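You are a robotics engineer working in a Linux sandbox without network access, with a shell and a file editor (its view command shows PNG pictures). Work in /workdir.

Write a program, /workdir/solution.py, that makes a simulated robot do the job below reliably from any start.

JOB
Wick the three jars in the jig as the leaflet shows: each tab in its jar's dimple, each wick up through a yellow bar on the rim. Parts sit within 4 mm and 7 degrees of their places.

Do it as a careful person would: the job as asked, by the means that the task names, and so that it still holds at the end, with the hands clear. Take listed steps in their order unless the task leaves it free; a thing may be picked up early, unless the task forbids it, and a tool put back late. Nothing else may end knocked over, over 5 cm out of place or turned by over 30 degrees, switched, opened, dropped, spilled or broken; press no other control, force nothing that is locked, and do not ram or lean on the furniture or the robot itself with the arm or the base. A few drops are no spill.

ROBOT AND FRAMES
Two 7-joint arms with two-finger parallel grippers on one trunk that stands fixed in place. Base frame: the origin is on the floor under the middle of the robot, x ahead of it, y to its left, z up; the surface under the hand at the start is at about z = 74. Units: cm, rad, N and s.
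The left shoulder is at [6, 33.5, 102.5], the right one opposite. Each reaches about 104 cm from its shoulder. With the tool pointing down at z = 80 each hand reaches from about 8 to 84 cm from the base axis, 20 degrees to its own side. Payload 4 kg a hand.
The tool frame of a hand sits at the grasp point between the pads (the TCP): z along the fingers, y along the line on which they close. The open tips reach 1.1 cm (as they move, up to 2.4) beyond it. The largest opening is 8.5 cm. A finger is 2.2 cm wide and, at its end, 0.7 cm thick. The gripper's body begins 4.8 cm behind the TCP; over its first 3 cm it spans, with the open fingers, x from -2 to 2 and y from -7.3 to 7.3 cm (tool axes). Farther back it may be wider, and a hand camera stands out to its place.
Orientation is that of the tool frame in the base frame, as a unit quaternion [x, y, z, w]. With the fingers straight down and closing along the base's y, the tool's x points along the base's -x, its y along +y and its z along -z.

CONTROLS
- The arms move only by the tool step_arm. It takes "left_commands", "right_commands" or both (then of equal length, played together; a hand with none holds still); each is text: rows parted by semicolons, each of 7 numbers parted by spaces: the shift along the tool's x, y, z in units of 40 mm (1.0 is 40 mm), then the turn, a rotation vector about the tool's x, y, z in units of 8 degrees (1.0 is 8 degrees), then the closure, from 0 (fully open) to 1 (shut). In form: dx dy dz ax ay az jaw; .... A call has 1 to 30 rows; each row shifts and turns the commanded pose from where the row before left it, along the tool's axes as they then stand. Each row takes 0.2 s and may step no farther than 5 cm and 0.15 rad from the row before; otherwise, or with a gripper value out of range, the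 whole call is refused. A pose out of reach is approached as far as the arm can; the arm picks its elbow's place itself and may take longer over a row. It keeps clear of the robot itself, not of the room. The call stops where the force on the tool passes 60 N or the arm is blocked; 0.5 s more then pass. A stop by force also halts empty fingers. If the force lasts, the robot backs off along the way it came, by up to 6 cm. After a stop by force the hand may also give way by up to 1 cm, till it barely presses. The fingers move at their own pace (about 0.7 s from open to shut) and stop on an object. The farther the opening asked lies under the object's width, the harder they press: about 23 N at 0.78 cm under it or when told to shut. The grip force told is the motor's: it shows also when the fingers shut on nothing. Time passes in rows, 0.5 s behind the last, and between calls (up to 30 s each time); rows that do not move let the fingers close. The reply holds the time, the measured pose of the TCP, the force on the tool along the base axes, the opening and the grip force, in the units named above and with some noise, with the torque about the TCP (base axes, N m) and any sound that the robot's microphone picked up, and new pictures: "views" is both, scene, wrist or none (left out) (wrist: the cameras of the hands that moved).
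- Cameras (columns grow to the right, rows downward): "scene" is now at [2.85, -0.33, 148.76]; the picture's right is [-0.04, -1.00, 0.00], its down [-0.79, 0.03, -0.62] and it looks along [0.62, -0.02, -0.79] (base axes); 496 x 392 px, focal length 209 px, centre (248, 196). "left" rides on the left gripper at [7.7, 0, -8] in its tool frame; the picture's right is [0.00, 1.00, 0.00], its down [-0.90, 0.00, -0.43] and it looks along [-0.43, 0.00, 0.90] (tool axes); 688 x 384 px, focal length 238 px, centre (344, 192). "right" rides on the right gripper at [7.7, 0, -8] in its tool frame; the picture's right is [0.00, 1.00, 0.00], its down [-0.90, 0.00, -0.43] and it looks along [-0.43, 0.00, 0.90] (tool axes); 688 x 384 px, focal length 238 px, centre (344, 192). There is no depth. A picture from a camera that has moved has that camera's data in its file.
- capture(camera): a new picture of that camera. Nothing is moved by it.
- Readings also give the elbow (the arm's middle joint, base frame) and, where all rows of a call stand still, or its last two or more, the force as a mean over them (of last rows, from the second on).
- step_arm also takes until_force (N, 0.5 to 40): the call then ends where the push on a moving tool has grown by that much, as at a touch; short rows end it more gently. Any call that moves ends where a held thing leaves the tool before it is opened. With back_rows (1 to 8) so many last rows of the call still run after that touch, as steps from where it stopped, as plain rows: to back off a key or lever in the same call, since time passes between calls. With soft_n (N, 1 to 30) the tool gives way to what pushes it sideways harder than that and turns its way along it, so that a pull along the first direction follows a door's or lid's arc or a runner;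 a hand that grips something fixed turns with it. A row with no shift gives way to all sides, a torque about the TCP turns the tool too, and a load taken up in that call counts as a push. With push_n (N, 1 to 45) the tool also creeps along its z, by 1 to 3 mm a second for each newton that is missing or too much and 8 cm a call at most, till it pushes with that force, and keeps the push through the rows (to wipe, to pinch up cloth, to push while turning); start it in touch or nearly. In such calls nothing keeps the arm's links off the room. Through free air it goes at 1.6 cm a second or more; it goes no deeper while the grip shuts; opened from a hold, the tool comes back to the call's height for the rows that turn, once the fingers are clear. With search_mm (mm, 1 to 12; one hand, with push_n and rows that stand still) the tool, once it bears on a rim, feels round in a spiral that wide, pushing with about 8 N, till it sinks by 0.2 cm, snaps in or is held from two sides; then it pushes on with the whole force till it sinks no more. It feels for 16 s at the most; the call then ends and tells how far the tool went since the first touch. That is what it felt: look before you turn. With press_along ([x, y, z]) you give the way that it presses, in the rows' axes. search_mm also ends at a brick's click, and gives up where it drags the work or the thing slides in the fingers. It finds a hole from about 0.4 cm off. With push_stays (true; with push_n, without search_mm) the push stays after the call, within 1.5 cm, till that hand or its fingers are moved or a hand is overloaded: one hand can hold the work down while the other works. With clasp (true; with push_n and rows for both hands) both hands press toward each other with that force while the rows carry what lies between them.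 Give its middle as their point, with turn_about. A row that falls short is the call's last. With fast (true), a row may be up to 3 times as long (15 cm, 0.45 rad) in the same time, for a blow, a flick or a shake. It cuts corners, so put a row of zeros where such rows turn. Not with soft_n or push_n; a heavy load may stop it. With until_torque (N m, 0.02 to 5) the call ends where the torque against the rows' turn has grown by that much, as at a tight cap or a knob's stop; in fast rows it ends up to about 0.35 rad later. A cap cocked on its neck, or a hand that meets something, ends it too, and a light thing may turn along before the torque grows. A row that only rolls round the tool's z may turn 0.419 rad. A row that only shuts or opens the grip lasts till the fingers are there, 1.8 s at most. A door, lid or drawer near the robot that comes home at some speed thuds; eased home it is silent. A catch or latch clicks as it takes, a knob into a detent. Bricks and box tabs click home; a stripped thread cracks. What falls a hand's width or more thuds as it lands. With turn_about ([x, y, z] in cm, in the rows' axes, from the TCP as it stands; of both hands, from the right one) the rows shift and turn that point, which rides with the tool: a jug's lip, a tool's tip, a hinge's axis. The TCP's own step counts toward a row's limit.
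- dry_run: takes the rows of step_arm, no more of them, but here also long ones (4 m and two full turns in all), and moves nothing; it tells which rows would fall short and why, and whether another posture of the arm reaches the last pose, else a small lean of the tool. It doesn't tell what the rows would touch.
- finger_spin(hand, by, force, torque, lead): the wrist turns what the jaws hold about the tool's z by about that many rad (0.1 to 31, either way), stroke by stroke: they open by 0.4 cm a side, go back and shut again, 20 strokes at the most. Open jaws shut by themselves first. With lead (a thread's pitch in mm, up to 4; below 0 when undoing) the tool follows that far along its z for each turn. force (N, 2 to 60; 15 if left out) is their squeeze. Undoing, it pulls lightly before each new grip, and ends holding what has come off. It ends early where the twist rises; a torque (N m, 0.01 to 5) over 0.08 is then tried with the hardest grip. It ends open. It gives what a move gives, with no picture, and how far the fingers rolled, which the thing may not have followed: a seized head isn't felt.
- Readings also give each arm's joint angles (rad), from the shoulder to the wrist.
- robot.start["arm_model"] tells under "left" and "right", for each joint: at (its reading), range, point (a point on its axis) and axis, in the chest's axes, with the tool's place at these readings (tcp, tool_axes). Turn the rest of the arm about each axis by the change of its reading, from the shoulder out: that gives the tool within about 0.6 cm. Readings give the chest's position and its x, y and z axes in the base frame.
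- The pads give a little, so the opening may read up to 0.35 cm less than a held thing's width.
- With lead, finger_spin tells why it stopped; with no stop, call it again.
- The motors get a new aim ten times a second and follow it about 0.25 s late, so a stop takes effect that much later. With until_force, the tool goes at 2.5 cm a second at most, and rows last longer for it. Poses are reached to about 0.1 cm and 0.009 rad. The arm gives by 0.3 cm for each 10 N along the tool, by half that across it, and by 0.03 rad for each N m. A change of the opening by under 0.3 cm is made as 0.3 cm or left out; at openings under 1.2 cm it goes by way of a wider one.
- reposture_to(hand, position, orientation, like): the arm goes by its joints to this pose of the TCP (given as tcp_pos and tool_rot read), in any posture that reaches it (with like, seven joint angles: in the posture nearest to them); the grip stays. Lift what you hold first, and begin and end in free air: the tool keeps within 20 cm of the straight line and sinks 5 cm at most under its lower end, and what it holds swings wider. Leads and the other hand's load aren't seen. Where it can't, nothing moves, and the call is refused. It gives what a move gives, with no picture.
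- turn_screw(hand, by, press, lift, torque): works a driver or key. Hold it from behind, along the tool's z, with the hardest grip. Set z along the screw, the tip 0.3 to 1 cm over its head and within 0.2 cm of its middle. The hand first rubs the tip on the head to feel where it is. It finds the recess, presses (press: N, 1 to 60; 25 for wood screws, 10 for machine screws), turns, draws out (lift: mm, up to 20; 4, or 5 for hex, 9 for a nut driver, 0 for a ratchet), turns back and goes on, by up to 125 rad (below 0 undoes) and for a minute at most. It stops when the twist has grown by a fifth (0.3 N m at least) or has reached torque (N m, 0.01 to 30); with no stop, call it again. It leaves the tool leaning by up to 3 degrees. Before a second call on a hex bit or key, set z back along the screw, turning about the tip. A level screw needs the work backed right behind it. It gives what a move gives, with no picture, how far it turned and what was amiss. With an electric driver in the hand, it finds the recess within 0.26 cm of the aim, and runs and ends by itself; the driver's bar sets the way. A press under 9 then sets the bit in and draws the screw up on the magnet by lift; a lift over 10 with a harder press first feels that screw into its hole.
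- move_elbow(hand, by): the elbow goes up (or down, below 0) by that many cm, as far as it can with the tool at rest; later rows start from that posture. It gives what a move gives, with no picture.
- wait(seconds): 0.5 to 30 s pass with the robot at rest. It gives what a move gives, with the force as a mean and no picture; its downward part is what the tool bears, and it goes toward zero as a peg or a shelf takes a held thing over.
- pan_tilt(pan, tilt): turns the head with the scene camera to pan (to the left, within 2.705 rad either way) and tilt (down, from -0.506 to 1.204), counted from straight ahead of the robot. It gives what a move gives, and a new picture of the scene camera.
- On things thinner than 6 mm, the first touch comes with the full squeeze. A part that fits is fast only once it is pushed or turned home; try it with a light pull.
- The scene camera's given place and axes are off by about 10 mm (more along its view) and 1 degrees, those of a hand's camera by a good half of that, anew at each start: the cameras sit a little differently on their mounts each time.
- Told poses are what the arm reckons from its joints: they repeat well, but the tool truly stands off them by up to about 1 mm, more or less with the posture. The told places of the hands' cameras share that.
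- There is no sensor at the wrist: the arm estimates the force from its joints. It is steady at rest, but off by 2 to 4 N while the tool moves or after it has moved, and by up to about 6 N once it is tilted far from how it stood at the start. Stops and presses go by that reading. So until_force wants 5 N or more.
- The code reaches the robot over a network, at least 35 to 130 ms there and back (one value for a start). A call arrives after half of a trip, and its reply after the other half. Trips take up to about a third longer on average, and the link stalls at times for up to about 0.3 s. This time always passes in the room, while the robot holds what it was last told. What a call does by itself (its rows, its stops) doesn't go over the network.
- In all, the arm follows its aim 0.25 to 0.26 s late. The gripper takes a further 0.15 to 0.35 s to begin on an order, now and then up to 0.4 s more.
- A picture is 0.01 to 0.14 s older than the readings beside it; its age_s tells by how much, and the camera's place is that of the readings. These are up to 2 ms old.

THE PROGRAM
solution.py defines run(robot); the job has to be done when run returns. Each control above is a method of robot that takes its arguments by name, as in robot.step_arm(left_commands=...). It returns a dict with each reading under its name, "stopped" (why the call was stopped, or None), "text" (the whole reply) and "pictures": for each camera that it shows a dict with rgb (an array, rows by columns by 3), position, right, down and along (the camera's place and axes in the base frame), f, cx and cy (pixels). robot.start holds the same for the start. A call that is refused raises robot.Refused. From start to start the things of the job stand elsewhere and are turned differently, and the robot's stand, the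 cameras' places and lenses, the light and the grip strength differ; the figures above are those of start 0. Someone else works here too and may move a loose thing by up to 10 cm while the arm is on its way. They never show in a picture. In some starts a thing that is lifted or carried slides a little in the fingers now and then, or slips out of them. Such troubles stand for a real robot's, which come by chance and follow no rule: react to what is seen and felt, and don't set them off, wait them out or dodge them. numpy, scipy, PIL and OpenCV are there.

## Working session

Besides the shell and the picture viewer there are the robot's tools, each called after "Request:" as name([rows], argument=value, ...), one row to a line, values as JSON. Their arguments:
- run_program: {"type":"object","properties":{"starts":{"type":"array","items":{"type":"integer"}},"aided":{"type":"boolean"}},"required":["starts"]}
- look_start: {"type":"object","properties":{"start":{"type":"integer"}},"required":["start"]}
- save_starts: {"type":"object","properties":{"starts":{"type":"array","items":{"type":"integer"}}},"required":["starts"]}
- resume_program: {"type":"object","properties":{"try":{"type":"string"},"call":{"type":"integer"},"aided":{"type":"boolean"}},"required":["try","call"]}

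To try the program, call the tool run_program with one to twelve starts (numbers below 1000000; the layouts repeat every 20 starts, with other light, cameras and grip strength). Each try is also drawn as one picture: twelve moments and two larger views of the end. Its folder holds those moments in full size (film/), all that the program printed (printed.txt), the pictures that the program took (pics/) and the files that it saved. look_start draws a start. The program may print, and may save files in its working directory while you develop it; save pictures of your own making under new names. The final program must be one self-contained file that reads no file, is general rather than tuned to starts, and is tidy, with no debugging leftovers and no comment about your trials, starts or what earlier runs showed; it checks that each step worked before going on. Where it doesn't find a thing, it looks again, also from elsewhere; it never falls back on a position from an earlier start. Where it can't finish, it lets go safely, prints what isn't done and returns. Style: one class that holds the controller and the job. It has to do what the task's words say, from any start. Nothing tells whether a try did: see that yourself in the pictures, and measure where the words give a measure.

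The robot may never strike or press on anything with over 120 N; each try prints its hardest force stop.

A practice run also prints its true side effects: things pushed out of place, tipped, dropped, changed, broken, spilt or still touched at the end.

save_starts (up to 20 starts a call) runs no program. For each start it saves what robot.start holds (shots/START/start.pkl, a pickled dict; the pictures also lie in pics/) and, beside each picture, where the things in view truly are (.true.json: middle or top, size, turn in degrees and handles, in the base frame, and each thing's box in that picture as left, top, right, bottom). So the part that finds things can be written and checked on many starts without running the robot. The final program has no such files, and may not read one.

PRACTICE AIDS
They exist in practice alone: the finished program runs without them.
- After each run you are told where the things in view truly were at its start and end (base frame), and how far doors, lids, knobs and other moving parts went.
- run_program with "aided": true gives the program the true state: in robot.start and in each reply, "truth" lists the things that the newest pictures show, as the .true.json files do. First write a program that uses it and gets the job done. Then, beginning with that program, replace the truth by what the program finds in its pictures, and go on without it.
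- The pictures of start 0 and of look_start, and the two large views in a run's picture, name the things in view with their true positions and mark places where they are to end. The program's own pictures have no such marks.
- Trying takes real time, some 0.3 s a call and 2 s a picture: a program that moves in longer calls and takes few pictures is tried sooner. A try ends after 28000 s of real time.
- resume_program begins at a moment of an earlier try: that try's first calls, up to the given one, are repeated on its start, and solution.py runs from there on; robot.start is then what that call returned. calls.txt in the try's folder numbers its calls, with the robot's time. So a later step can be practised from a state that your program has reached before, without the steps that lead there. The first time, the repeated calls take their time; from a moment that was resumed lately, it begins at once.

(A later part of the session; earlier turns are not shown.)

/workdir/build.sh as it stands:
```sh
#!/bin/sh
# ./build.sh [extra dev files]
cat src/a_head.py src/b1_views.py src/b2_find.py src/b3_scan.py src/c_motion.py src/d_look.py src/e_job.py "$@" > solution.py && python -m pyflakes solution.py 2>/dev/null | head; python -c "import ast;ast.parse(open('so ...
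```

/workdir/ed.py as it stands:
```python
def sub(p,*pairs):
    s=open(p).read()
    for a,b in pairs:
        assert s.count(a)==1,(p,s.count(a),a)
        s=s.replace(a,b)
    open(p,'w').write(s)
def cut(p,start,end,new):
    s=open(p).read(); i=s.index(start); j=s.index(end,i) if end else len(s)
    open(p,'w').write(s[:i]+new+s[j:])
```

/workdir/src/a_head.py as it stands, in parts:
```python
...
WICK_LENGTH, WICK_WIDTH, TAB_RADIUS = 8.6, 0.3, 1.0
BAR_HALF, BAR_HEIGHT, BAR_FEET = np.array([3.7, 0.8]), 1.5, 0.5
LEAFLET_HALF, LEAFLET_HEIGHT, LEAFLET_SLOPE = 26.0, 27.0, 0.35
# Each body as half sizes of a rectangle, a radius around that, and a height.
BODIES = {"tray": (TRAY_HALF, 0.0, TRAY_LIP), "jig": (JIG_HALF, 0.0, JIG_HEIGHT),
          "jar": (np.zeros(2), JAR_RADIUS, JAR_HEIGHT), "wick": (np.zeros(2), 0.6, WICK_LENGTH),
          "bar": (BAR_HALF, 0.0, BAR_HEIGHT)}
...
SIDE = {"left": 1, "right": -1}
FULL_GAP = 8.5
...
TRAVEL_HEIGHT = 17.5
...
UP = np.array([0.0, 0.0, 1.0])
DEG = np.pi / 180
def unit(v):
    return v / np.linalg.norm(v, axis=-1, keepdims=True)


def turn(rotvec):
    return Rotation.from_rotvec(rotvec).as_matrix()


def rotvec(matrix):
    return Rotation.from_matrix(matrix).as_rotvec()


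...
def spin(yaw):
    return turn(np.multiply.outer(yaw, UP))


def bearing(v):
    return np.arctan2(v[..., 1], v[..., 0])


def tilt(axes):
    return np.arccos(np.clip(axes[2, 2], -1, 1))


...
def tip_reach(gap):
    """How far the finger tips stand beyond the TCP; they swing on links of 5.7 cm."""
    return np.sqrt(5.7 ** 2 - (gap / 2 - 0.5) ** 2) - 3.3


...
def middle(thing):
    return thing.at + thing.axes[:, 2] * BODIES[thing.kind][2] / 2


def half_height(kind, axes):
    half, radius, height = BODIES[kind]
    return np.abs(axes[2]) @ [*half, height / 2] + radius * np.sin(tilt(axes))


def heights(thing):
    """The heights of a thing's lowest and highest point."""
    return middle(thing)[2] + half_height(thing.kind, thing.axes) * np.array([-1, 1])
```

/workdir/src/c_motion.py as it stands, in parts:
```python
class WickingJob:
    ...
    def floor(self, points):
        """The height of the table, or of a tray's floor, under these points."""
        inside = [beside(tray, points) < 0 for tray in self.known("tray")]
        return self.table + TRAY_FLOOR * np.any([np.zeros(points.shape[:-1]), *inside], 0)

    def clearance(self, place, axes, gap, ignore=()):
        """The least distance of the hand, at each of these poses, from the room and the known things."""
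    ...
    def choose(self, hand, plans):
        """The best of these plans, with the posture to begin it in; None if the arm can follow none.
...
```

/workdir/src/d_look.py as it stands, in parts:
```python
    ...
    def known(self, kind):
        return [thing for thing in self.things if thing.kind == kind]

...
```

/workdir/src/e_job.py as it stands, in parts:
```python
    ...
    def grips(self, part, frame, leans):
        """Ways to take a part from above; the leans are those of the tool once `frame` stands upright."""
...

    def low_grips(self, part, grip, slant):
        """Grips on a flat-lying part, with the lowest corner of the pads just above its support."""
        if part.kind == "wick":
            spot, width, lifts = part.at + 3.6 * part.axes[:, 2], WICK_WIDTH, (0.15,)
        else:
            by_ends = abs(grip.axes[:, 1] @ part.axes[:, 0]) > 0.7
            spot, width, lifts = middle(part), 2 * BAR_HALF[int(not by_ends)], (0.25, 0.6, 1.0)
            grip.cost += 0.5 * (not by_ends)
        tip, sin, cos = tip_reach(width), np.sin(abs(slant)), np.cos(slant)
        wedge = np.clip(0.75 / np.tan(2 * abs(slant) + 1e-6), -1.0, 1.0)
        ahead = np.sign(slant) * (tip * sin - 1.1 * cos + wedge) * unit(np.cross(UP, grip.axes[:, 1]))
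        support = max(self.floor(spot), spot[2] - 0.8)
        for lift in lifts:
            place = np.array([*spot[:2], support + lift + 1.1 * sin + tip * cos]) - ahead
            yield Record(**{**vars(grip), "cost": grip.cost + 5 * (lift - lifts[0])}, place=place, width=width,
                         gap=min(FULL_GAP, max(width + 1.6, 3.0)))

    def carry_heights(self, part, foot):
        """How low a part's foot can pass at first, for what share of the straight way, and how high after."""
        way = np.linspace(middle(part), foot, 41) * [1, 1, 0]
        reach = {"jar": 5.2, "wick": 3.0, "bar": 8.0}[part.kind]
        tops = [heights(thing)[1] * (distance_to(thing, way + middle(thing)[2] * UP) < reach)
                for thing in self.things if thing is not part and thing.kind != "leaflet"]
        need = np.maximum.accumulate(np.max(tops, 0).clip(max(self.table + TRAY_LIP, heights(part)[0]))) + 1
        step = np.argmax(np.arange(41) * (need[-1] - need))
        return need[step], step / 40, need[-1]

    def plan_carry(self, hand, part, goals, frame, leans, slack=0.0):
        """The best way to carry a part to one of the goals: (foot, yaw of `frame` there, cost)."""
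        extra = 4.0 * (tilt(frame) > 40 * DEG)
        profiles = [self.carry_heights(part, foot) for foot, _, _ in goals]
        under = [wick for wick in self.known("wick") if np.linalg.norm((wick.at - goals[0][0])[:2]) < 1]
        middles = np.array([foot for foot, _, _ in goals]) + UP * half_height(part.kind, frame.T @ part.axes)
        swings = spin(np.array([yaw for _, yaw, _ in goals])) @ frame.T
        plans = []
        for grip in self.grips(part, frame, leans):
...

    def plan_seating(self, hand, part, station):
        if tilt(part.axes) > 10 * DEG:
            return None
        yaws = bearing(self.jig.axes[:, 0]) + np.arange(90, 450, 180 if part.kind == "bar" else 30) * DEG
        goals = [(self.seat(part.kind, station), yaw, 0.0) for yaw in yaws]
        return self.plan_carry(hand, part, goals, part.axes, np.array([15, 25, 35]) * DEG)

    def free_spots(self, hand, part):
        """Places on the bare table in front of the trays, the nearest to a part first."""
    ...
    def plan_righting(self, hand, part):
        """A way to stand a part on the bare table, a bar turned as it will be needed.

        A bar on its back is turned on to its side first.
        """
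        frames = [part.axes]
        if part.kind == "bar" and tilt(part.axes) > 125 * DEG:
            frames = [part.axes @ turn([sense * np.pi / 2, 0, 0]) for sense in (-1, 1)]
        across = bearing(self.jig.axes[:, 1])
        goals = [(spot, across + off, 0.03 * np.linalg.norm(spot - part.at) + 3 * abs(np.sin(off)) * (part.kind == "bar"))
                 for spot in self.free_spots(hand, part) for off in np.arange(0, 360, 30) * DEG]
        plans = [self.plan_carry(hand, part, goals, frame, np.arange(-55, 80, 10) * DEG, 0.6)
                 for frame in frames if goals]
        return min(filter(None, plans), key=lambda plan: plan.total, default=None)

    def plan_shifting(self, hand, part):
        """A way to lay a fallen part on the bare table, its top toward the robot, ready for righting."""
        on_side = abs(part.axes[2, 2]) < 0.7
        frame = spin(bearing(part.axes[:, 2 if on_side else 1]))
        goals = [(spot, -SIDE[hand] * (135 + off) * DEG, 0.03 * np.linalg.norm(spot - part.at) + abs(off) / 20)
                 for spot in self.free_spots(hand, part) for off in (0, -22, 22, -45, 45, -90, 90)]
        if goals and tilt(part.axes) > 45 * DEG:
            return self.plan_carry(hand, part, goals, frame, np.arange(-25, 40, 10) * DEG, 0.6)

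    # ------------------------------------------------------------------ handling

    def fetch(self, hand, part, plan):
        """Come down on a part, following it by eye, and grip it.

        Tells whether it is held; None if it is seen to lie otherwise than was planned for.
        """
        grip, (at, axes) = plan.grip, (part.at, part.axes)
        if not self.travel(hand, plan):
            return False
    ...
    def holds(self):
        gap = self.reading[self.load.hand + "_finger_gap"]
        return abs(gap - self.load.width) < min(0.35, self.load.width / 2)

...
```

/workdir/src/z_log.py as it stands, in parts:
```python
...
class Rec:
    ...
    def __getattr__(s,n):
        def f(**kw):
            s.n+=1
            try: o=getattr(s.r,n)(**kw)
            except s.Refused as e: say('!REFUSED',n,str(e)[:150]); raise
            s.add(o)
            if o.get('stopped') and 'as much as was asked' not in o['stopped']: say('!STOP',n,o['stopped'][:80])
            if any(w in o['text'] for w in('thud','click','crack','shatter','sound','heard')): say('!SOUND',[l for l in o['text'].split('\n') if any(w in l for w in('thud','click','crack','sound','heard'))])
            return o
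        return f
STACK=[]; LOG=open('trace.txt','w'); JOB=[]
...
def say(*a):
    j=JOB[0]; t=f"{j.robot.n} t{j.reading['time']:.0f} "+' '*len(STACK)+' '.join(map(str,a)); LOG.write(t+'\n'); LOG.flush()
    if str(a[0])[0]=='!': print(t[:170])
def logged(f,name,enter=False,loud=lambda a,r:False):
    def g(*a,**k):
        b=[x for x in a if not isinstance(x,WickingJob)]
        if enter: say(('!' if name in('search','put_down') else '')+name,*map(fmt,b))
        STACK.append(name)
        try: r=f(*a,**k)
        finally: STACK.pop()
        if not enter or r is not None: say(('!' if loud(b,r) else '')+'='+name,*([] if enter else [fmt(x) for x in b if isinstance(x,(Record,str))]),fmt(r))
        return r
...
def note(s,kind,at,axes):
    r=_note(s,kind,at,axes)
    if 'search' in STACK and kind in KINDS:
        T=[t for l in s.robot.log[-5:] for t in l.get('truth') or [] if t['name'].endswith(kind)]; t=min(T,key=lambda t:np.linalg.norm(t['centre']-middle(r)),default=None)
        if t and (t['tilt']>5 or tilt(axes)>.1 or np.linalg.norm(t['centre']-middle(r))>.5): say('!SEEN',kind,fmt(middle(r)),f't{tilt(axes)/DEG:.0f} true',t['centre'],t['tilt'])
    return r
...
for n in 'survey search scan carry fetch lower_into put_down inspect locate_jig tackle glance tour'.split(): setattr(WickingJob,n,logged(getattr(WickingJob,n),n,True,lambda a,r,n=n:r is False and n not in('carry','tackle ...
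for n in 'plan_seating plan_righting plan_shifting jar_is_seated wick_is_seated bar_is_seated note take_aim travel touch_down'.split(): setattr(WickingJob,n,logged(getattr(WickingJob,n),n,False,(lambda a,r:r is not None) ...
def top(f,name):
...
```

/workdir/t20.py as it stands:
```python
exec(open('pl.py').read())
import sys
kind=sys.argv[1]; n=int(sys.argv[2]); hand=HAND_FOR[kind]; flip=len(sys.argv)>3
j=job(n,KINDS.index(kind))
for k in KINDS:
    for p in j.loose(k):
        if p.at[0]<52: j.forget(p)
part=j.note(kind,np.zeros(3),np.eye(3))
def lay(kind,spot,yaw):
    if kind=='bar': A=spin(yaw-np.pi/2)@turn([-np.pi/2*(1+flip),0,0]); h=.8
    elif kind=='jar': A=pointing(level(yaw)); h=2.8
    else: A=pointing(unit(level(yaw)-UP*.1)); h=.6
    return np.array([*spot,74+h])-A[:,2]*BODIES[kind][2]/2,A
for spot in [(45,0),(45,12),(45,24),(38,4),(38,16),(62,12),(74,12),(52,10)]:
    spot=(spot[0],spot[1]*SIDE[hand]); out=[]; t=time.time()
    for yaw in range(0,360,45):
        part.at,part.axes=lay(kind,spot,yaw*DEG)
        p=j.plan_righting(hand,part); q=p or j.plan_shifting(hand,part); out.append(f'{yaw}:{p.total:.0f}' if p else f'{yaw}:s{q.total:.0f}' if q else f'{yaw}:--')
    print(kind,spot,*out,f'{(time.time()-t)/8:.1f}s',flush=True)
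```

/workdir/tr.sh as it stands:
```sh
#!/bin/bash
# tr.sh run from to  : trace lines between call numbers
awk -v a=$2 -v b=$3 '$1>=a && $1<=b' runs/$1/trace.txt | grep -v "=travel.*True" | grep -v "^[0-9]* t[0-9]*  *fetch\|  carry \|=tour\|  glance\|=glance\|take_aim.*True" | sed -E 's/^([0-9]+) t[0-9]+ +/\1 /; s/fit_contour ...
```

Request:
run_program(starts=[100,101,102,103,104,106], aided=true)

```text
start 100: the program ran to its end; ended at 1517 s after 740 calls; force stops 0; side effects: none; picture: runs/014_start100/film.png
truly, at the start (base frame, cm): jar jig middle [64.1, 0.6, 75.3], turned 162.0 degrees; candle jar middle [59.8, 25.3, 77.3], turned 175.0 degrees; tabbed wick middle [68.3, -25.0, 78.7], turned -90.0 degrees; centring bar middle [45.2, -25.6, 74.7], turned -111.0 degrees; candle jar middle [59.9, 34.3, 77.3], turned -96.0 degrees; tabbed wick middle [68.3, -32.0, 78.7], turned -90.0 degrees; centring bar middle [58.8, -32.0, 75.1], turned 3.0 degrees; candle jar middle [67.7, 27.5, 77.3], turned -96.0 degrees; tabbed wick middle [68.3, -39.0, 78.7], turned -90.0 degrees; centring bar middle [58.8, -38.5, 75.1], turned 7.0 degrees; wick tray middle [62.8, -32.0, 74.6], turned -90.0 degrees; jar tray middle [62.8, 28.5, 74.6], turned -96.0 degrees
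truly, at the end (base frame, cm): jar jig middle [64.1, 0.6, 75.3], turned 162.0 degrees; candle jar middle [56.0, 3.3, 78.1], turned 46.0 degrees; centring bar middle [56.0, 3.3, 81.3], turned -108.0 degrees; candle jar middle [64.1, 0.6, 78.1], turned -144.0 degrees; centring bar middle [64.0, 0.5, 81.3], turned 72.0 degrees; candle jar middle [72.2, -1.9, 78.1], turned -143.0 degrees; centring bar middle [72.1, -1.9, 81.3], turned -108.0 degrees; wick tray middle [62.8, -32.0, 74.6], turned -90.0 degrees; jar tray middle [62.8, 28.5, 74.6], turned -96.0 degrees
D ['heard: thud']
188 t362   !DROP wick [55.83 1.17 90.79] 0
191 t366   !put_down
193 t369   !search right wick [56.97 0.70 89.25]
358 t640   !SOUND ['heard: thud']
358 t641   !DROP bar [70.11 -6.90 87.45] 0
361 t645   !put_down
364 t648   !search right bar [70.36 -7.08 89.19]
376 t677      !SEEN bar [67.02 -9.77 74.75] t0 true [67.5, -14.8, 86.1] 0
398 t720  !=plan_shifting right bar[67.04 -9.84 75.50]t180y61 plan(w1.6 A61 l15 B-157 l15 to[53.00 -8.00 74.00] c2.6/4.1)
412 t750   !put_down
421 t766   !search right bar [45.06 -16.00 74.73]
440 t818  !=plan_righting right bar[45.04 -16.00 75.50]t180y-157 plan(w7.4 A113 l-45 B162 l45 to[45.00 -16.00 74.00] c4.5/10.3)
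454 t850   !search right bar [44.94 -16.05 75.63]
466 t887      !SEEN bar [44.95 -15.96 74.80] t90 true [45.0, -16.0, 74.8] 90
473 t901  !=plan_righting right bar[45.67 -16.19 74.80]t90y-108 plan(w7.4 A162 l-45 B162 l45 to[45.00 -16.00 74.00] c4.2/10.8)
487 t932   !search right bar [44.98 -15.94 75.63]
499 t969      !SEEN bar [45.38 -16.51 74.80] t90 true [45.4, -16.5, 74.8] 90
506 t983  !=plan_shifting right bar[44.76 -16.08 74.80]t90y55 plan(w7.4 A-35 l5 B113 l5 to[45.00 -16.00 74.00] c1.8/3.2)
520 t1010   !search right bar [44.96 -16.00 74.84]
532 t1044      !SEEN bar [44.91 -15.95 74.80] t90 true [45.0, -16.0, 74.8] 90
539 t1058  !=plan_righting right bar[45.20 -16.64 74.80]t90y-157 plan(w7.4 A113 l-45 B162 l45 to[45.00 -16.00 74.00] c3.9/9.9)
553 t1088   !search right bar [45.01 -16.03 75.59]
565 t1125      !SEEN bar [45.79 -16.24 74.80] t90 true [45.8, -16.2, 74.8] 90
572 t1139  !=plan_shifting right bar[45.05 -16.15 74.80]t90y-97 plan(w7.4 A-7 l5 B135 l5 to[45.00 -16.00 74.00] c0.7/2.1)
586 t1166   !search right bar [44.99 -16.00 74.81]
598 t1202      !SEEN bar [44.97 -15.99 74.80] t90 true [45.0, -16.0, 74.8] 90
605 t1216  !=plan_righting right bar[45.50 -16.52 74.80]t90y-135 plan(w7.4 A135 l-45 B162 l45 to[45.00 -16.00 74.00] c4.0/10.2)
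619 t1246   !search right bar [45.05 -16.06 75.63]
631 t1283      !SEEN bar [42.90 -15.89 74.80] t90 true [42.9, -15.9, 74.8] 90
638 t1297  !=plan_shifting right bar[43.65 -15.91 74.80]t90y88 plan(w7.4 A178 l25 B135 l25 to[45.00 -16.00 74.00] c0.0/1.0)
653 t1332   !search right bar [44.96 -16.01 74.85]
665 t1369      !SEEN bar [44.91 -16.01 74.80] t90 true [45.0, -16.0, 74.8] 90
672 t1384  !=plan_righting right bar[45.44 -16.54 74.80]t90y-135 plan(w7.4 A135 l-45 B162 l45 to[45.00 -16.00 74.00] c3.9/10.0)
686 t1414   !search right bar [44.98 -16.04 75.62]

start 101: the program ran to its end; ended at 1714 s after 852 calls; force stops 0; side effects: none; picture: runs/014_start101/film.png
truly, at the start (base frame, cm): jar jig middle [62.2, -9.3, 75.3], turned -36.0 degrees; candle jar middle [59.5, 17.1, 77.3], turned -94.0 degrees; tabbed wick middle [68.3, -30.0, 78.7], turned -90.0 degrees; centring bar middle [46.9, -28.1, 74.7], turned 67.0 degrees; candle jar middle [57.9, 25.5, 77.3], turned -50.0 degrees; tabbed wick middle [68.3, -37.0, 78.7], turned -90.0 degrees; centring bar middle [58.8, -37.0, 75.1], turned 3.0 degrees; candle jar middle [69.0, 22.0, 77.3], turned -94.0 degrees; tabbed wick middle [68.3, -44.0, 78.7], turned -90.0 degrees; centring bar middle [58.8, -43.5, 75.1], turned 7.0 degrees; wick tray middle [62.8, -37.0, 74.6], turned -90.0 degrees; jar tray middle [64.1, 22.8, 74.6], turned -94.0 degrees
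truly, at the end (base frame, cm): jar jig middle [62.2, -9.3, 75.3], turned -36.0 degrees; candle jar middle [69.1, -14.3, 78.1], turned 147.0 degrees; tabbed wick middle [55.5, -4.3, 80.1], turned -66.0 degrees; centring bar middle [55.5, -4.2, 81.3], turned 54.0 degrees; candle jar middle [55.4, -4.3, 78.1], turned -86.0 degrees; centring bar middle [53.0, -16.1, 74.8], turned -135.0 degrees; candle jar middle [62.3, -9.3, 78.1], turned -129.0 degrees; centring bar middle [62.2, -9.4, 81.3], turned 54.0 degrees; wick tray middle [62.8, -37.0, 74.6], turned -90.0 degrees; jar tray middle [64.1, 22.8, 74.6], turned -94.0 degrees
an(w1.6 A-135 l-5 B-135 l-5 to[53.00 -16.00 74.00] c1.6/2.3)
526 t967   !search right bar [53.04 -15.94 74.83]
538 t999      !SEEN bar [53.07 -15.90 74.80] t90 true [53.1, -15.9, 74.8] 90
545 t1013  !=plan_shifting right bar[53.60 -16.43 74.80]t90y45 plan(w1.6 A45 l25 B45 l25 to[53.00 -16.00 74.00] c1.3/2.1)
560 t1045   !search right bar [53.08 -15.95 74.78]
572 t1076      !SEEN bar [53.11 -15.87 74.80] t90 true [53.2, -15.9, 74.8] 90
579 t1091  !=plan_shifting right bar[53.64 -16.40 74.80]t90y45 plan(w1.6 A45 l15 B45 l15 to[53.00 -16.00 74.00] c1.0/1.7)
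594 t1122   !search right bar [53.03 -16.05 74.81]
606 t1154      !SEEN bar [53.05 -16.00 74.80] t90 true [53.1, -16.0, 74.8] 90
613 t1168  !=plan_shifting right bar[53.58 -16.53 74.80]t90y-135 plan(w1.6 A-135 l-5 B-135 l-5 to[53.00 -16.00 74.00] c2.2/2.8)
628 t1199   !search right bar [53.09 -15.90 74.81]
640 t1231      !SEEN bar [53.06 -15.87 74.80] t90 true [53.1, -15.9, 74.8] 90
647 t1246  !=plan_shifting right bar[53.59 -16.40 74.80]t90y45 plan(w1.6 A45 l25 B45 l25 to[53.00 -16.00 74.00] c1.0/1.8)
662 t1277   !search right bar [52.87 -16.16 74.78]
674 t1308      !SEEN bar [52.88 -16.11 74.80] t90 true [52.9, -16.1, 74.8] 90
681 t1322  !=plan_shifting right bar[53.42 -16.64 74.80]t90y-135 plan(w1.6 A45 l15 B45 l15 to[53.00 -16.00 74.00] c1.8/2.5)
696 t1354   !search right bar [53.01 -16.00 74.79]
708 t1386      !SEEN bar [53.10 -15.89 74.80] t90 true [53.2, -15.9, 74.8] 90
715 t1400  !=plan_shifting right bar[53.63 -16.42 74.80]t90y-135 plan(w1.6 A45 l35 B45 l35 to[53.00 -16.00 74.00] c1.1/2.3)
730 t1432   !search right bar [53.12 -15.93 74.84]
742 t1464      !SEEN bar [53.13 -15.92 74.80] t90 true [53.2, -15.9, 74.8] 90
749 t1478  !=plan_shifting right bar[53.66 -16.45 74.80]t90y45 plan(w1.6 A-135 l5 B-135 l5 to[53.00 -16.00 74.00] c2.1/2.7)
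764 t1509   !search right bar [52.94 -16.11 74.80]
776 t1541      !SEEN bar [52.92 -16.09 74.80] t90 true [53.0, -16.1, 74.8] 90
783 t1555  !=plan_shifting right bar[53.45 -16.62 74.80]t90y45 plan(w1.6 A45 l35 B45 l35 to[53.00 -16.00 74.00] c1.4/2.6)
798 t1587   !search right bar [53.06 -15.92 74.77]
810 t1619      !SEEN bar [53.08 -15.92 74.80] t90 true [53.1, -15.9, 74.8] 90
817 t1633  !=plan_shifting right bar[53.61 -16.45 74.80]t90y-135 plan(w1.6 A-135 l5 B-135 l5 to[53.00 -16.00 74.00] c1.5/2.1)
832 t1664   !search right bar [53.00 -16.09 74.78]
844 t1695      !SEEN bar [52.96 -16.09 74.80] t90 true [53.0, -16.1, 74.8] 90
Not done: the bar at the far pocket.

start 102: the program ran to its end; ended at 1568 s after 802 calls; force stops 0; side effects: none; picture: runs/014_start102/film.png
truly, at the start (base frame, cm): jar jig middle [65.0, 0.8, 75.3], turned 37.0 degrees; candle jar middle [41.7, 23.9, 76.9], turned -15.0 degrees; tabbed wick middle [68.3, -25.0, 78.7], turned -90.0 degrees; centring bar middle [60.0, -22.1, 75.1], turned 1.0 degrees; candle jar middle [62.6, 36.3, 77.3], turned 146.0 degrees; tabbed wick middle [68.3, -32.0, 78.7], turned -90.0 degrees; centring bar middle [58.8, -32.0, 75.1], turned 3.0 degrees; candle jar middle [67.8, 27.5, 77.3], turned -90.0 degrees; tabbed wick middle [68.3, -39.0, 78.7], turned -90.0 degrees; centring bar middle [47.8, -32.7, 74.7], turned -91.0 degrees; wick tray middle [62.8, -32.0, 74.6], turned -90.0 degrees; jar tray middle [62.8, 28.0, 74.6], turned -90.0 degrees
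truly, at the end (base frame, cm): jar jig middle [65.0, 0.8, 75.3], turned 37.0 degrees; candle jar middle [58.3, -4.2, 78.1], turned -67.0 degrees; centring bar middle [71.7, 6.0, 81.3], turned 127.0 degrees; candle jar middle [65.1, 0.8, 78.1], turned 93.0 degrees; centring bar middle [65.2, 0.9, 81.3], turned -53.0 degrees; candle jar middle [71.8, 6.0, 78.1], turned -119.0 degrees; tabbed wick middle [58.2, -4.2, 80.1], turned -38.0 degrees; centring bar middle [58.2, -4.3, 81.3], turned -53.0 degrees; wick tray middle [62.8, -32.0, 74.6], turned -90.0 degrees; jar tray middle [62.8, 28.0, 74.6], turned -90.0 degrees
 t90 true [54.5, -15.3, 74.8] 90
434 t760  !=plan_shifting right bar[55.03 -14.88 74.80]t90y-55 plan(w1.6 A-55 l25 B-135 l25 to[49.00 -12.00 74.00] c0.8/1.7)
449 t786   !search right bar [48.94 -12.11 74.80]
461 t816      !SEEN bar [48.78 -12.13 74.80] t90 true [48.9, -12.2, 74.8] 90
468 t830  !=plan_righting right bar[49.31 -12.66 74.80]t90y-135 plan(w7.4 A135 l-45 B-143 l45 to[41.00 -20.00 74.00] c4.4/10.5)
482 t861   !search right bar [41.04 -20.02 75.62]
494 t899      !SEEN bar [38.98 -21.86 74.80] t90 true [39.1, -21.9, 74.8] 90
501 t913  !=plan_shifting right bar[39.56 -21.38 74.80]t90y-51 plan(w7.4 A39 l-5 B-45 l-5 to[41.00 -20.00 74.00] c1.1/2.1)
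515 t940   !search right bar [40.97 -19.94 74.81]
527 t968      !SEEN bar [40.93 -19.92 74.80] t90 true [41.0, -20.0, 74.8] 90
534 t982  !=plan_righting right bar[41.46 -20.45 74.80]t90y45 plan(w7.4 A135 l-45 B-143 l45 to[41.00 -20.00 74.00] c4.0/10.4)
548 t1011   !search right bar [40.97 -20.07 75.64]
560 t1050      !SEEN bar [39.95 -20.64 74.80] t90 true [40.0, -20.7, 74.8] 90
567 t1063  !=plan_shifting right bar[40.60 -20.26 74.80]t90y-60 plan(w1.6 A-60 l25 B-135 l25 to[41.00 -20.00 74.00] c0.5/1.5)
582 t1090   !search right bar [40.97 -20.06 74.84]
594 t1118      !SEEN bar [40.84 -19.95 74.80] t90 true [40.9, -20.0, 74.8] 90
601 t1132  !=plan_righting right bar[41.38 -20.48 74.80]t90y-135 plan(w7.4 A135 l-45 B-143 l45 to[41.00 -20.00 74.00] c4.0/10.4)
615 t1162   !search right bar [41.01 -19.99 75.64]
627 t1200      !SEEN bar [39.67 -21.13 74.80] t90 true [39.7, -21.2, 74.8] 90
634 t1214  !=plan_shifting right bar[40.26 -20.66 74.80]t90y128 plan(w7.4 A38 l-5 B-45 l-5 to[41.00 -20.00 74.00] c1.1/2.1)
648 t1241   !search right bar [40.98 -19.99 74.83]
660 t1269      !SEEN bar [41.01 -20.00 74.80] t90 true [41.1, -20.1, 74.8] 90
667 t1282  !=plan_righting right bar[41.54 -20.54 74.80]t90y-135 plan(w7.4 A135 l-45 B-143 l45 to[41.00 -20.00 74.00] c3.4/9.8)
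681 t1312   !search right bar [41.03 -20.02 75.65]
693 t1350      !SEEN bar [40.00 -20.74 74.80] t90 true [40.1, -20.8, 74.8] 90
700 t1364  !=plan_shifting right bar[40.60 -20.28 74.80]t90y-52 plan(w1.6 A-52 l25 B-135 l25 to[41.00 -20.00 74.00] c0.5/2.0)
715 t1391   !search right bar [40.96 -20.02 74.81]
727 t1419      !SEEN bar [40.81 -20.06 74.80] t90 true [40.9, -20.1, 74.8] 90
734 t1432  !=plan_righting right bar[41.34 -20.59 74.80]t90y45 plan(w7.4 A135 l-45 B-143 l45 to[41.00 -20.00 74.00] c3.2/9.6)
748 t1462   !search right bar [40.99 -19.99 75.65]

start 103: the program ran to its end; ended at 1276 s after 636 calls; force stops 0; side effects: none; picture: runs/014_start103/film.png
truly, at the start (base frame, cm): jar jig middle [63.7, 2.8, 75.3], turned -131.0 degrees; candle jar middle [58.7, 26.9, 77.3], turned -99.0 degrees; tabbed wick middle [68.7, -19.8, 78.7], turned -94.0 degrees; centring bar middle [59.2, -19.7, 75.1], turned -9.0 degrees; candle jar middle [57.8, 41.8, 77.3], turned -159.0 degrees; tabbed wick middle [68.3, -26.8, 78.7], turned -94.0 degrees; centring bar middle [58.8, -26.1, 75.1], turned -1.0 degrees; candle jar middle [68.7, 30.9, 77.3], turned -99.0 degrees; tabbed wick middle [67.8, -33.7, 78.7], turned -94.0 degrees; centring bar middle [57.5, -33.5, 75.1], turned 45.0 degrees; wick tray middle [62.8, -26.4, 74.6], turned -94.0 degrees; jar tray middle [63.8, 32.2, 74.6], turned -99.0 degrees
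truly, at the end (base frame, cm): jar jig middle [63.7, 2.9, 75.3], turned -132.0 degrees; candle jar middle [58.1, -3.5, 78.1], turned 149.0 degrees; tabbed wick middle [69.5, 9.2, 80.1], turned -48.0 degrees; centring bar middle [69.5, 9.3, 81.3], turned 138.0 degrees; candle jar middle [69.4, 9.3, 78.1], turned 133.0 degrees; tabbed wick middle [58.1, -3.5, 80.1], turned -13.0 degrees; centring bar middle [58.1, -3.6, 81.3], turned -42.0 degrees; candle jar middle [63.7, 2.9, 78.1], turned -142.0 degrees; centring bar middle [63.9, 3.0, 81.3], turned 138.0 degrees; wick tray middle [62.8, -26.4, 74.6], turned -94.0 degrees; jar tray middle [63.8, 32.2, 74.6], turned -99.0 degrees
101 t214   !DROP jar [63.46 25.97 81.13] 0
104 t217   !put_down
107 t221   !search left jar [63.49 25.97 82.23]
196 t372   !DROP wick [64.49 -8.46 85.08] 0
199 t376   !put_down
202 t380   !search right wick [65.29 -7.61 83.59]
214 t407      !SEEN wick [66.61 -8.51 74.78] t95 true [66.6, -8.3, 74.5] 96
247 t460  !=plan_shifting right wick[66.23 -12.78 75.17]t95y-95 plan(w0.3 A85 l25 B135 l25 to[45.00 -12.00 74.00] c1.9/2.6)
264 t487   !search right wick [44.93 -12.02 74.83]
276 t522      !SEEN wick [45.06 -12.14 74.63] t97 true [44.9, -11.9, 74.5] 96
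283 t537  !=plan_righting right wick[48.08 -15.16 75.12]t97y-45 plan(w0.3 A135 l-42 B108 l55 to[45.00 -16.00 74.00] c3.4/6.9)
298 t572   !search right wick [45.00 -15.98 78.45]
381 t719   !DROP bar [60.74 -14.80 87.49] 0
384 t723   !put_down
387 t726   !search right bar [60.85 -14.60 89.17]
401 t766      !SEEN bar [60.08 -20.06 75.20] t90 true [60.1, -20.0, 75.2] 90
435 t818  !=plan_righting right bar[59.97 -20.81 75.20]t90y-8 plan(w7.4 A-98 l55 B49 l-35 to[45.00 -20.00 74.00] c7.8/14.9)
449 t850   !search right bar [45.10 -19.94 75.66]
461 t881      !SEEN bar [46.43 -18.45 74.80] t90 true [46.4, -18.5, 74.8] 90
468 t895  !=plan_shifting right bar[45.89 -18.97 74.80]t90y-46 plan(w7.4 A-136 l25 B-45 l25 to[45.00 -20.00 74.00] c0.5/1.5)
482 t923   !search right bar [45.05 -20.00 74.86]
494 t953      !SEEN bar [45.08 -20.01 74.80] t90 true [45.1, -20.0, 74.8] 90
501 t967  !=plan_righting right bar[45.61 -20.54 74.80]t90y-135 plan(w7.4 A135 l-45 B-132 l45 to[37.00 -28.00 74.00] c4.3/10.6)
515 t998   !search right bar [37.02 -27.97 75.65]
527 t1040      !SEEN bar [35.46 -29.17 74.80] t90 true [35.5, -29.1, 74.8] 90
534 t1055  !=plan_shifting right bar[36.01 -28.67 74.80]t90y132 plan(w7.4 A42 l-15 B-45 l-15 to[37.00 -28.00 74.00] c1.4/2.4)
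548 t1084   !search right bar [36.97 -28.01 74.86]
560 t1116      !SEEN bar [36.97 -28.02 74.80] t90 true [37.0, -28.0, 74.8] 90
567 t1132  !=plan_righting right bar[37.50 -28.55 74.80]t90y-135 plan(w7.4 A135 l-45 B-132 l45 to[37.00 -28.00 74.00] c3.6/11.8)
578 t1158   !put_down
582 t1163   !search right bar [36.96 -27.97 75.66]

start 104: the program ran to its end; ended at 787 s after 442 calls; force stops 0; side effects: none; picture: runs/014_start104/film.png
truly, at the start (base frame, cm): jar jig middle [54.8, 11.4, 75.3], turned 8.0 degrees; candle jar middle [54.2, 26.6, 77.3], turned -86.0 degrees; tabbed wick middle [63.3, -20.0, 78.7], turned -90.0 degrees; centring bar middle [53.8, -20.5, 75.1], turned -5.0 degrees; candle jar middle [50.4, 37.3, 77.3], turned 140.0 degrees; tabbed wick middle [63.3, -27.0, 78.7], turned -90.0 degrees; centring bar middle [51.6, -26.5, 75.1], turned 151.0 degrees; candle jar middle [63.1, 32.7, 77.3], turned -86.0 degrees; tabbed wick middle [63.3, -34.0, 78.7], turned -90.0 degrees; centring bar middle [53.8, -33.5, 75.1], turned 7.0 degrees; wick tray middle [57.8, -27.0, 74.6], turned -90.0 degrees; jar tray middle [58.0, 32.9, 74.6], turned -86.0 degrees
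truly, at the end (base frame, cm): jar jig middle [54.8, 11.4, 75.3], turned 8.0 degrees; candle jar middle [46.4, 10.1, 78.1], turned -108.0 degrees; tabbed wick middle [46.3, 10.1, 80.1], turned -74.0 degrees; centring bar middle [46.2, 10.0, 81.3], turned 99.0 degrees; candle jar middle [54.8, 11.4, 78.1], turned 88.0 degrees; tabbed wick middle [63.3, 12.6, 80.1], turned -52.0 degrees; centring bar middle [63.2, 12.6, 81.3], turned -82.0 degrees; candle jar middle [63.3, 12.6, 78.1], turned -138.0 degrees; tabbed wick middle [54.8, 11.3, 80.1], turned 123.0 degrees; centring bar middle [54.9, 11.2, 81.3], turned 99.0 degrees; wick tray middle [57.8, -27.0, 74.6], turned -90.0 degrees; jar tray middle [58.0, 32.9, 74.6], turned -86.0 degrees
70 t152   !=fetch False
71 t153   !search left jar [63.18 32.56 77.30]
213 t383   !DROP wick [57.62 -7.91 85.09] 0
216 t386   !put_down
219 t390   !search right wick [58.74 -8.33 83.59]
231 t416      !SEEN wick [59.81 -10.32 74.74] t93 true [59.8, -9.5, 74.5] 96
238 t432  !=wick_is_seated slot-1 False
242 t437    !REFUSED reposture_to it found no way there; nothing moved
242 t437   !=travel right R False
244 t440  !=plan_righting right wick[59.81 -14.61 74.94]t93y-90 plan(w0.3 A90 l-38 B-172 l55 to[37.00 -24.00 74.00] c2.6/5.6)
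260 t474   !search right wick [36.95 -24.13 78.09]
279 t529  !=wick_is_seated slot-1 False
352 t634   !DROP bar [61.80 8.04 87.81] 0
355 t638   !put_down
358 t641   !search right bar [62.05 7.97 89.18]

start 106: the program ran to its end; ended at 749 s after 424 calls; force stops 0; side effects: none; picture: runs/014_start106/film.png
truly, at the start (base frame, cm): jar jig middle [57.8, 3.6, 75.3], turned 38.0 degrees; candle jar middle [53.6, 27.0, 77.3], turned -90.0 degrees; tabbed wick middle [63.3, -20.0, 78.7], turned -90.0 degrees; centring bar middle [54.6, -19.1, 75.1], turned 5.0 degrees; candle jar middle [50.7, 36.4, 77.3], turned -109.0 degrees; tabbed wick middle [63.3, -27.0, 78.7], turned -90.0 degrees; centring bar middle [53.8, -27.0, 75.1], turned 3.0 degrees; candle jar middle [62.8, 32.5, 77.3], turned -90.0 degrees; tabbed wick middle [63.3, -34.0, 78.7], turned -90.0 degrees; centring bar middle [53.8, -33.5, 75.1], turned 7.0 degrees; wick tray middle [57.8, -27.0, 74.6], turned -90.0 degrees; braid reel middle [91.8, -46.0, 78.5], turned 90.0 degrees; jar tray middle [57.8, 33.0, 74.6], turned -90.0 degrees
truly, at the end (base frame, cm): jar jig middle [57.8, 3.6, 75.3], turned 38.0 degrees; candle jar middle [51.2, -1.7, 78.1], turned -141.0 degrees; centring bar middle [64.6, 8.9, 81.3], turned -52.0 degrees; candle jar middle [57.9, 3.6, 78.1], turned -161.0 degrees; centring bar middle [58.0, 3.6, 81.3], turned -52.0 degrees; candle jar middle [64.6, 8.9, 78.1], turned -143.0 degrees; tabbed wick middle [51.2, -1.7, 80.1], turned -52.0 degrees; centring bar middle [51.1, -1.7, 81.3], turned -52.0 degrees; wick tray middle [57.8, -27.0, 74.6], turned -90.0 degrees; jar tray middle [57.8, 33.0, 74.6], turned -90.0 degrees
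70 t148   !=fetch False
71 t149   !search left jar [62.84 32.55 77.30]
190 t341   !DROP wick [57.27 0.58 90.76] 0
193 t345   !put_down
195 t348   !search right wick [58.31 1.28 89.31]
331 t559   !DROP bar [51.98 -13.12 79.53] 0
334 t563   !put_down
337 t566   !search right bar [52.06 -12.89 81.31]
349 t598      !SEEN bar [51.90 -17.14 75.20] t90 true [51.9, -17.1, 75.2] 90
356 t612  !=plan_righting right bar[52.05 -16.40 75.20]t90y168 plan(w7.4 A78 l55 B38 l-35 to[37.00 -24.00 74.00] c8.3/15.6)
370 t646   !search right bar [37.00 -24.04 75.63]
```

```bash
cd /workdir && python - <<'E'
from ed import *
cut('src/e_job.py','    def low_grips(','    def carry_heights','''    def low_grips(self, part, grip, slant):
        """Grips on a flat-lying part, with the lowest corner of the pads just above its support.

        A fallen bar may be taken by the very tips, which then stay off the table when it is turned over.
        """
        by_ends = part.kind == "bar" and abs(grip.axes[:, 1] @ part.axes[:, 0]) > 0.7
        if part.kind == "wick":
            spot, width, lifts = part.at + 3.6 * part.axes[:, 2], WICK_WIDTH, (0.15,)
        else:
            spot, width, lifts = middle(part), 2 * BAR_HALF[int(not by_ends)], (0.25, 0.6, 1.0)
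        backs = (0.0, 0.35, 0.7) if by_ends and tilt(part.axes) > 45 * DEG else (0.0,)
        tip, sin, cos = tip_reach(width), np.sin(abs(slant)), np.cos(slant)
        ahead = tip * sin - 1.1 * cos + np.clip(0.75 / np.tan(2 * abs(slant) + 1e-6), -1.0, 1.0)
        way = np.sign(slant) * unit(np.cross(UP, grip.axes[:, 1]))
        support = max(self.floor(spot), spot[2] - 0.8)
        for lift, back in itertools.product(lifts, backs):
            place = np.array([*spot[:2], support + lift + 1.1 * sin + tip * cos]) - (ahead + back) * way
            across, _, along = ((part.at + BAR_END @ part.axes.T - place) @ grip.axes).T
            if back and np.mean((np.abs(across) < 1.1) & (along < tip)) < 0.3:
                continue
            cost = grip.cost + 5 * (lift - lifts[0]) + back + 0.5 * (not by_ends)
            yield Record(**{**vars(grip), "cost": cost}, place=place, width=width,
                         gap=min(FULL_GAP, max(width + 1.6, 3.0)))

''')
sub('src/a_head.py',('''LEAFLET_HALF, LEAFLET_HEIGHT''','''BAR_END = np.array([(BAR_HALF[0], y, z) for y in np.linspace(-0.35, 0.35, 5) for z in np.linspace(0.6, 1.4, 5)])
LEAFLET_HALF, LEAFLET_HEIGHT'''))
cut('src/e_job.py','    def plan_carry(','    def plan_seating','''    def plan_carry(self, hand, part, goals, frame, leans):
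        """The best way to carry a part to one of the goals: (foot, yaw of `frame` there, cost)."""
        feet, yaws, costs = (np.array(column) for column in zip(*goals))
        swings = spin(yaws) @ frame.T
        costs[np.linalg.norm(rotvec(swings), axis=1) > 160 * DEG] = np.inf
        middles = feet + UP * half_height(part.kind, frame.T @ part.axes)
        profiles = [self.carry_heights(part, foot) for foot in feet]
        extra = 4.0 * (tilt(frame) > 40 * DEG)
        under = [wick for wick in self.known("wick") if np.linalg.norm((wick.at - feet[0])[:2]) < 1]
        plans = []
        for grip in self.grips(part, frame, leans):
            room = min(self.clearance(grip.place[None], grip.axes[None], gap, [part])[0]
                       for gap in (grip.gap, grip.width))
            places, ends = middles + swings @ (grip.place - middle(part)), swings @ grip.axes
            lowest = places[0, 2] + tip_reach(grip.width) * ends[0, 2, 2] - 1.1 * abs(ends[0, 2, 0])
            fall = max(0.0, self.table + 0.1 - lowest)
            if room < 0.15 or fall > (0.35 if tilt(frame.T @ part.axes) < 45 * DEG else 0.7):
                continue
            places = places + fall * UP
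            rooms = self.clearance(places, ends, min(FULL_GAP, grip.width + 1.2), [part, *under])
            totals = (costs + grip.cost + 2 * max(0, 1 - room) + 2 * np.maximum(0, 0.8 - rooms) + 4 * fall
                      + self.dice.uniform(0, min(part.misses, 3)))
            if part.kind != "bar":
                totals += 0.8 * np.abs(np.sin(grip.heading + yaws - bearing(self.jig.axes[:, 0])))
            hover = np.array([*grip.place[:2], max(self.table + TRAVEL_HEIGHT, grip.place[2] + 8)])
            start = grip.place + UP * (extra - heights(part)[0])
            for i in np.flatnonzero(np.isfinite(totals) & (rooms > 0.3)):
                (low, share, high), end = profiles[i], places[i] + UP * (extra - feet[i, 2])
                between, halfway = start + share * (end - start), turn(share * rotvec(swings[i])) @ grip.axes
                poses = [(hover, grip.axes), (grip.place, grip.axes), (start + low * UP, grip.axes),
                         (between + low * UP, halfway), (between + high * UP, halfway),
                         (end + high * UP, ends[i]), (places[i], ends[i])]
                plans.append(Record(poses=poses, cost=totals[i], grip=grip, foot=feet[i]))
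        return self.choose(hand, plans)

''')
cut('src/e_job.py','    def plan_shifting(','    # ------------------------------------------------------------------ handling','''    def plan_shifting(self, hand, part):
        """A way to lay a fallen part down elsewhere, so that it can be righted from there."""
        if tilt(part.axes) < 45 * DEG:
            return None
        frame = spin(bearing(part.axes[:, 2 if abs(part.axes[2, 2]) < 0.7 else 1]))
        (at, axes), spots = (part.at, part.axes), self.free_spots(hand, part)
        for off, spot in itertools.product((135, -45, 90, -90), spots):
            yaw = -SIDE[hand] * off * DEG
            plan = self.plan_carry(hand, part, [(spot, yaw, 0.0)], frame, np.arange(-25, 40, 10) * DEG)
            part.axes = spin(yaw) @ frame.T @ axes
            part.at = spot + UP * half_height(part.kind, axes) - part.axes[:, 2] * BODIES[part.kind][2] / 2
            helps = plan and self.plan_righting(hand, part)
            part.at, part.axes = at, axes
            if helps:
                return plan
        return None

''')
sub('src/e_job.py',('np.arange(-55, 80, 10) * DEG, 0.6)','np.arange(-55, 80, 10) * DEG)'))
sub('src/z_log.py',("('!' if name in('search','put_down') else '')","('!' if name=='put_down' and a[0].holds() else '')"),
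("if t and (t['tilt']>5 or tilt(axes)>.1 or np.linalg.norm(t['centre']-middle(r))>.5): say(","if t and (abs(t['tilt']-tilt(axes)/DEG)>10 or np.linalg.norm(t['centre']-middle(r))>.5): say("),
("(lambda a,r:r is not None) if n in","(lambda a,r:r is not None and 'plan_shifting' not in STACK) if n in"),
("if str(a[0])[0]=='!': print(t[:170])","if str(a[0])[0]=='!': print(' '.join(t.replace('.00','').replace('right ','').replace('!','').replace('=plan_','').split(' c')[0].split())[:110])"),
("if any(w in o['text'] for w in('thud','click','crack','shatter','sound','heard')): say('!SOUND',[l for l in o['text'].split('\\n') if any(w in l for w in('thud','click','crack','sound','heard'))])","if 'heard' in o['text']: say('!SOUND',o['text'].split('heard')[1][:20].split('\\n')[0])"))
E
sed -i 's/^for spot in .*/for spot in [(45,0),(45,12),(45,24),(53,16),(62,12),(74,12)]:/; s/out.append(f.{yaw}:{p.total:.0f}. if p/out.append(f"{yaw}:{p.total:.0f}" if p/' t20.py
( (timeout 500 python t20.py bar 0) > o1.txt 2>&1 &  (timeout 500 python t20.py bar 1 f) > o2.txt 2>&1; wait); cat o1.txt o2.txt; ./tr.sh 014_start104 232 238 | tail -12
```

```text
bar (45, 0) 0:s2 45:s2 90:s2 135:9 180:10 225:10 270:s2 315:s1 1.9s
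bar (45, -12) 0:10 45:s1 90:s1 135:9 180:11 225:s2 270:9 315:s1 2.4s
bar (45, -24) 0:s2 45:9 90:9 135:9 180:s1 225:s2 270:9 315:s1 2.4s
bar (53, -16) 0:s2 45:s2 90:s1 135:9 180:s1 225:s2 270:s2 315:s1 2.7s
bar (62, -12) 0:s2 45:s1 90:s1 135:s1 180:10 225:s1 270:s2 315:s1 2.6s
bar (74, -12) 0:s7 45:s1 90:s2 135:s1 180:s3 225:s2 270:s2 315:s2 2.2s
bar (45, 0) 0:11 45:11 90:10 135:10 180:11 225:11 270:10 315:10 1.6s
bar (45, -12) 0:12 45:s2 90:10 135:10 180:12 225:s1 270:10 315:10 2.6s
bar (45, -24) 0:s1 45:10 90:10 135:10 180:s2 225:10 270:10 315:10 3.2s
bar (53, -16) 0:11 45:11 90:s2 135:s1 180:11 225:11 270:s1 315:s1 4.3s
bar (62, -12) 0:-- 45:-- 90:-- 135:-- 180:-- 225:-- 270:-- 315:-- 7.4s
bar (74, -12) 0:-- 45:-- 90:-- 135:-- 180:-- 225:-- 270:-- 315:-- 7.5s
238 =fc ([54.95 11.25 74.00] <t0.0y8.1> 0.66)
238 =fc ([63.37 12.35 75.20] <t0.1y-52.1> 0.68)
238 =fc ([63.44 12.34 75.80] <t0.9y0.0> 0.63)
238 =wick_is_seated slot1 True
238 =fc ([54.97 11.14 75.20] <t0.1y-51.9> 0.63)
238 =jar_is_seated slot0 True
238 =fc ([46.44 10.01 75.20] <t0.3y-21.9> 0.57)
238 =fc ([46.40 9.95 75.80] <t1.5y0.0> 0.54)
238 !=wick_is_seated slot-1 False
238 tour right [46.54 10.05 75.20] #3
```

```bash
cd /workdir; ./build.sh src/z_log.py src/z_drop.py
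```

```text
1704 solution.py
```

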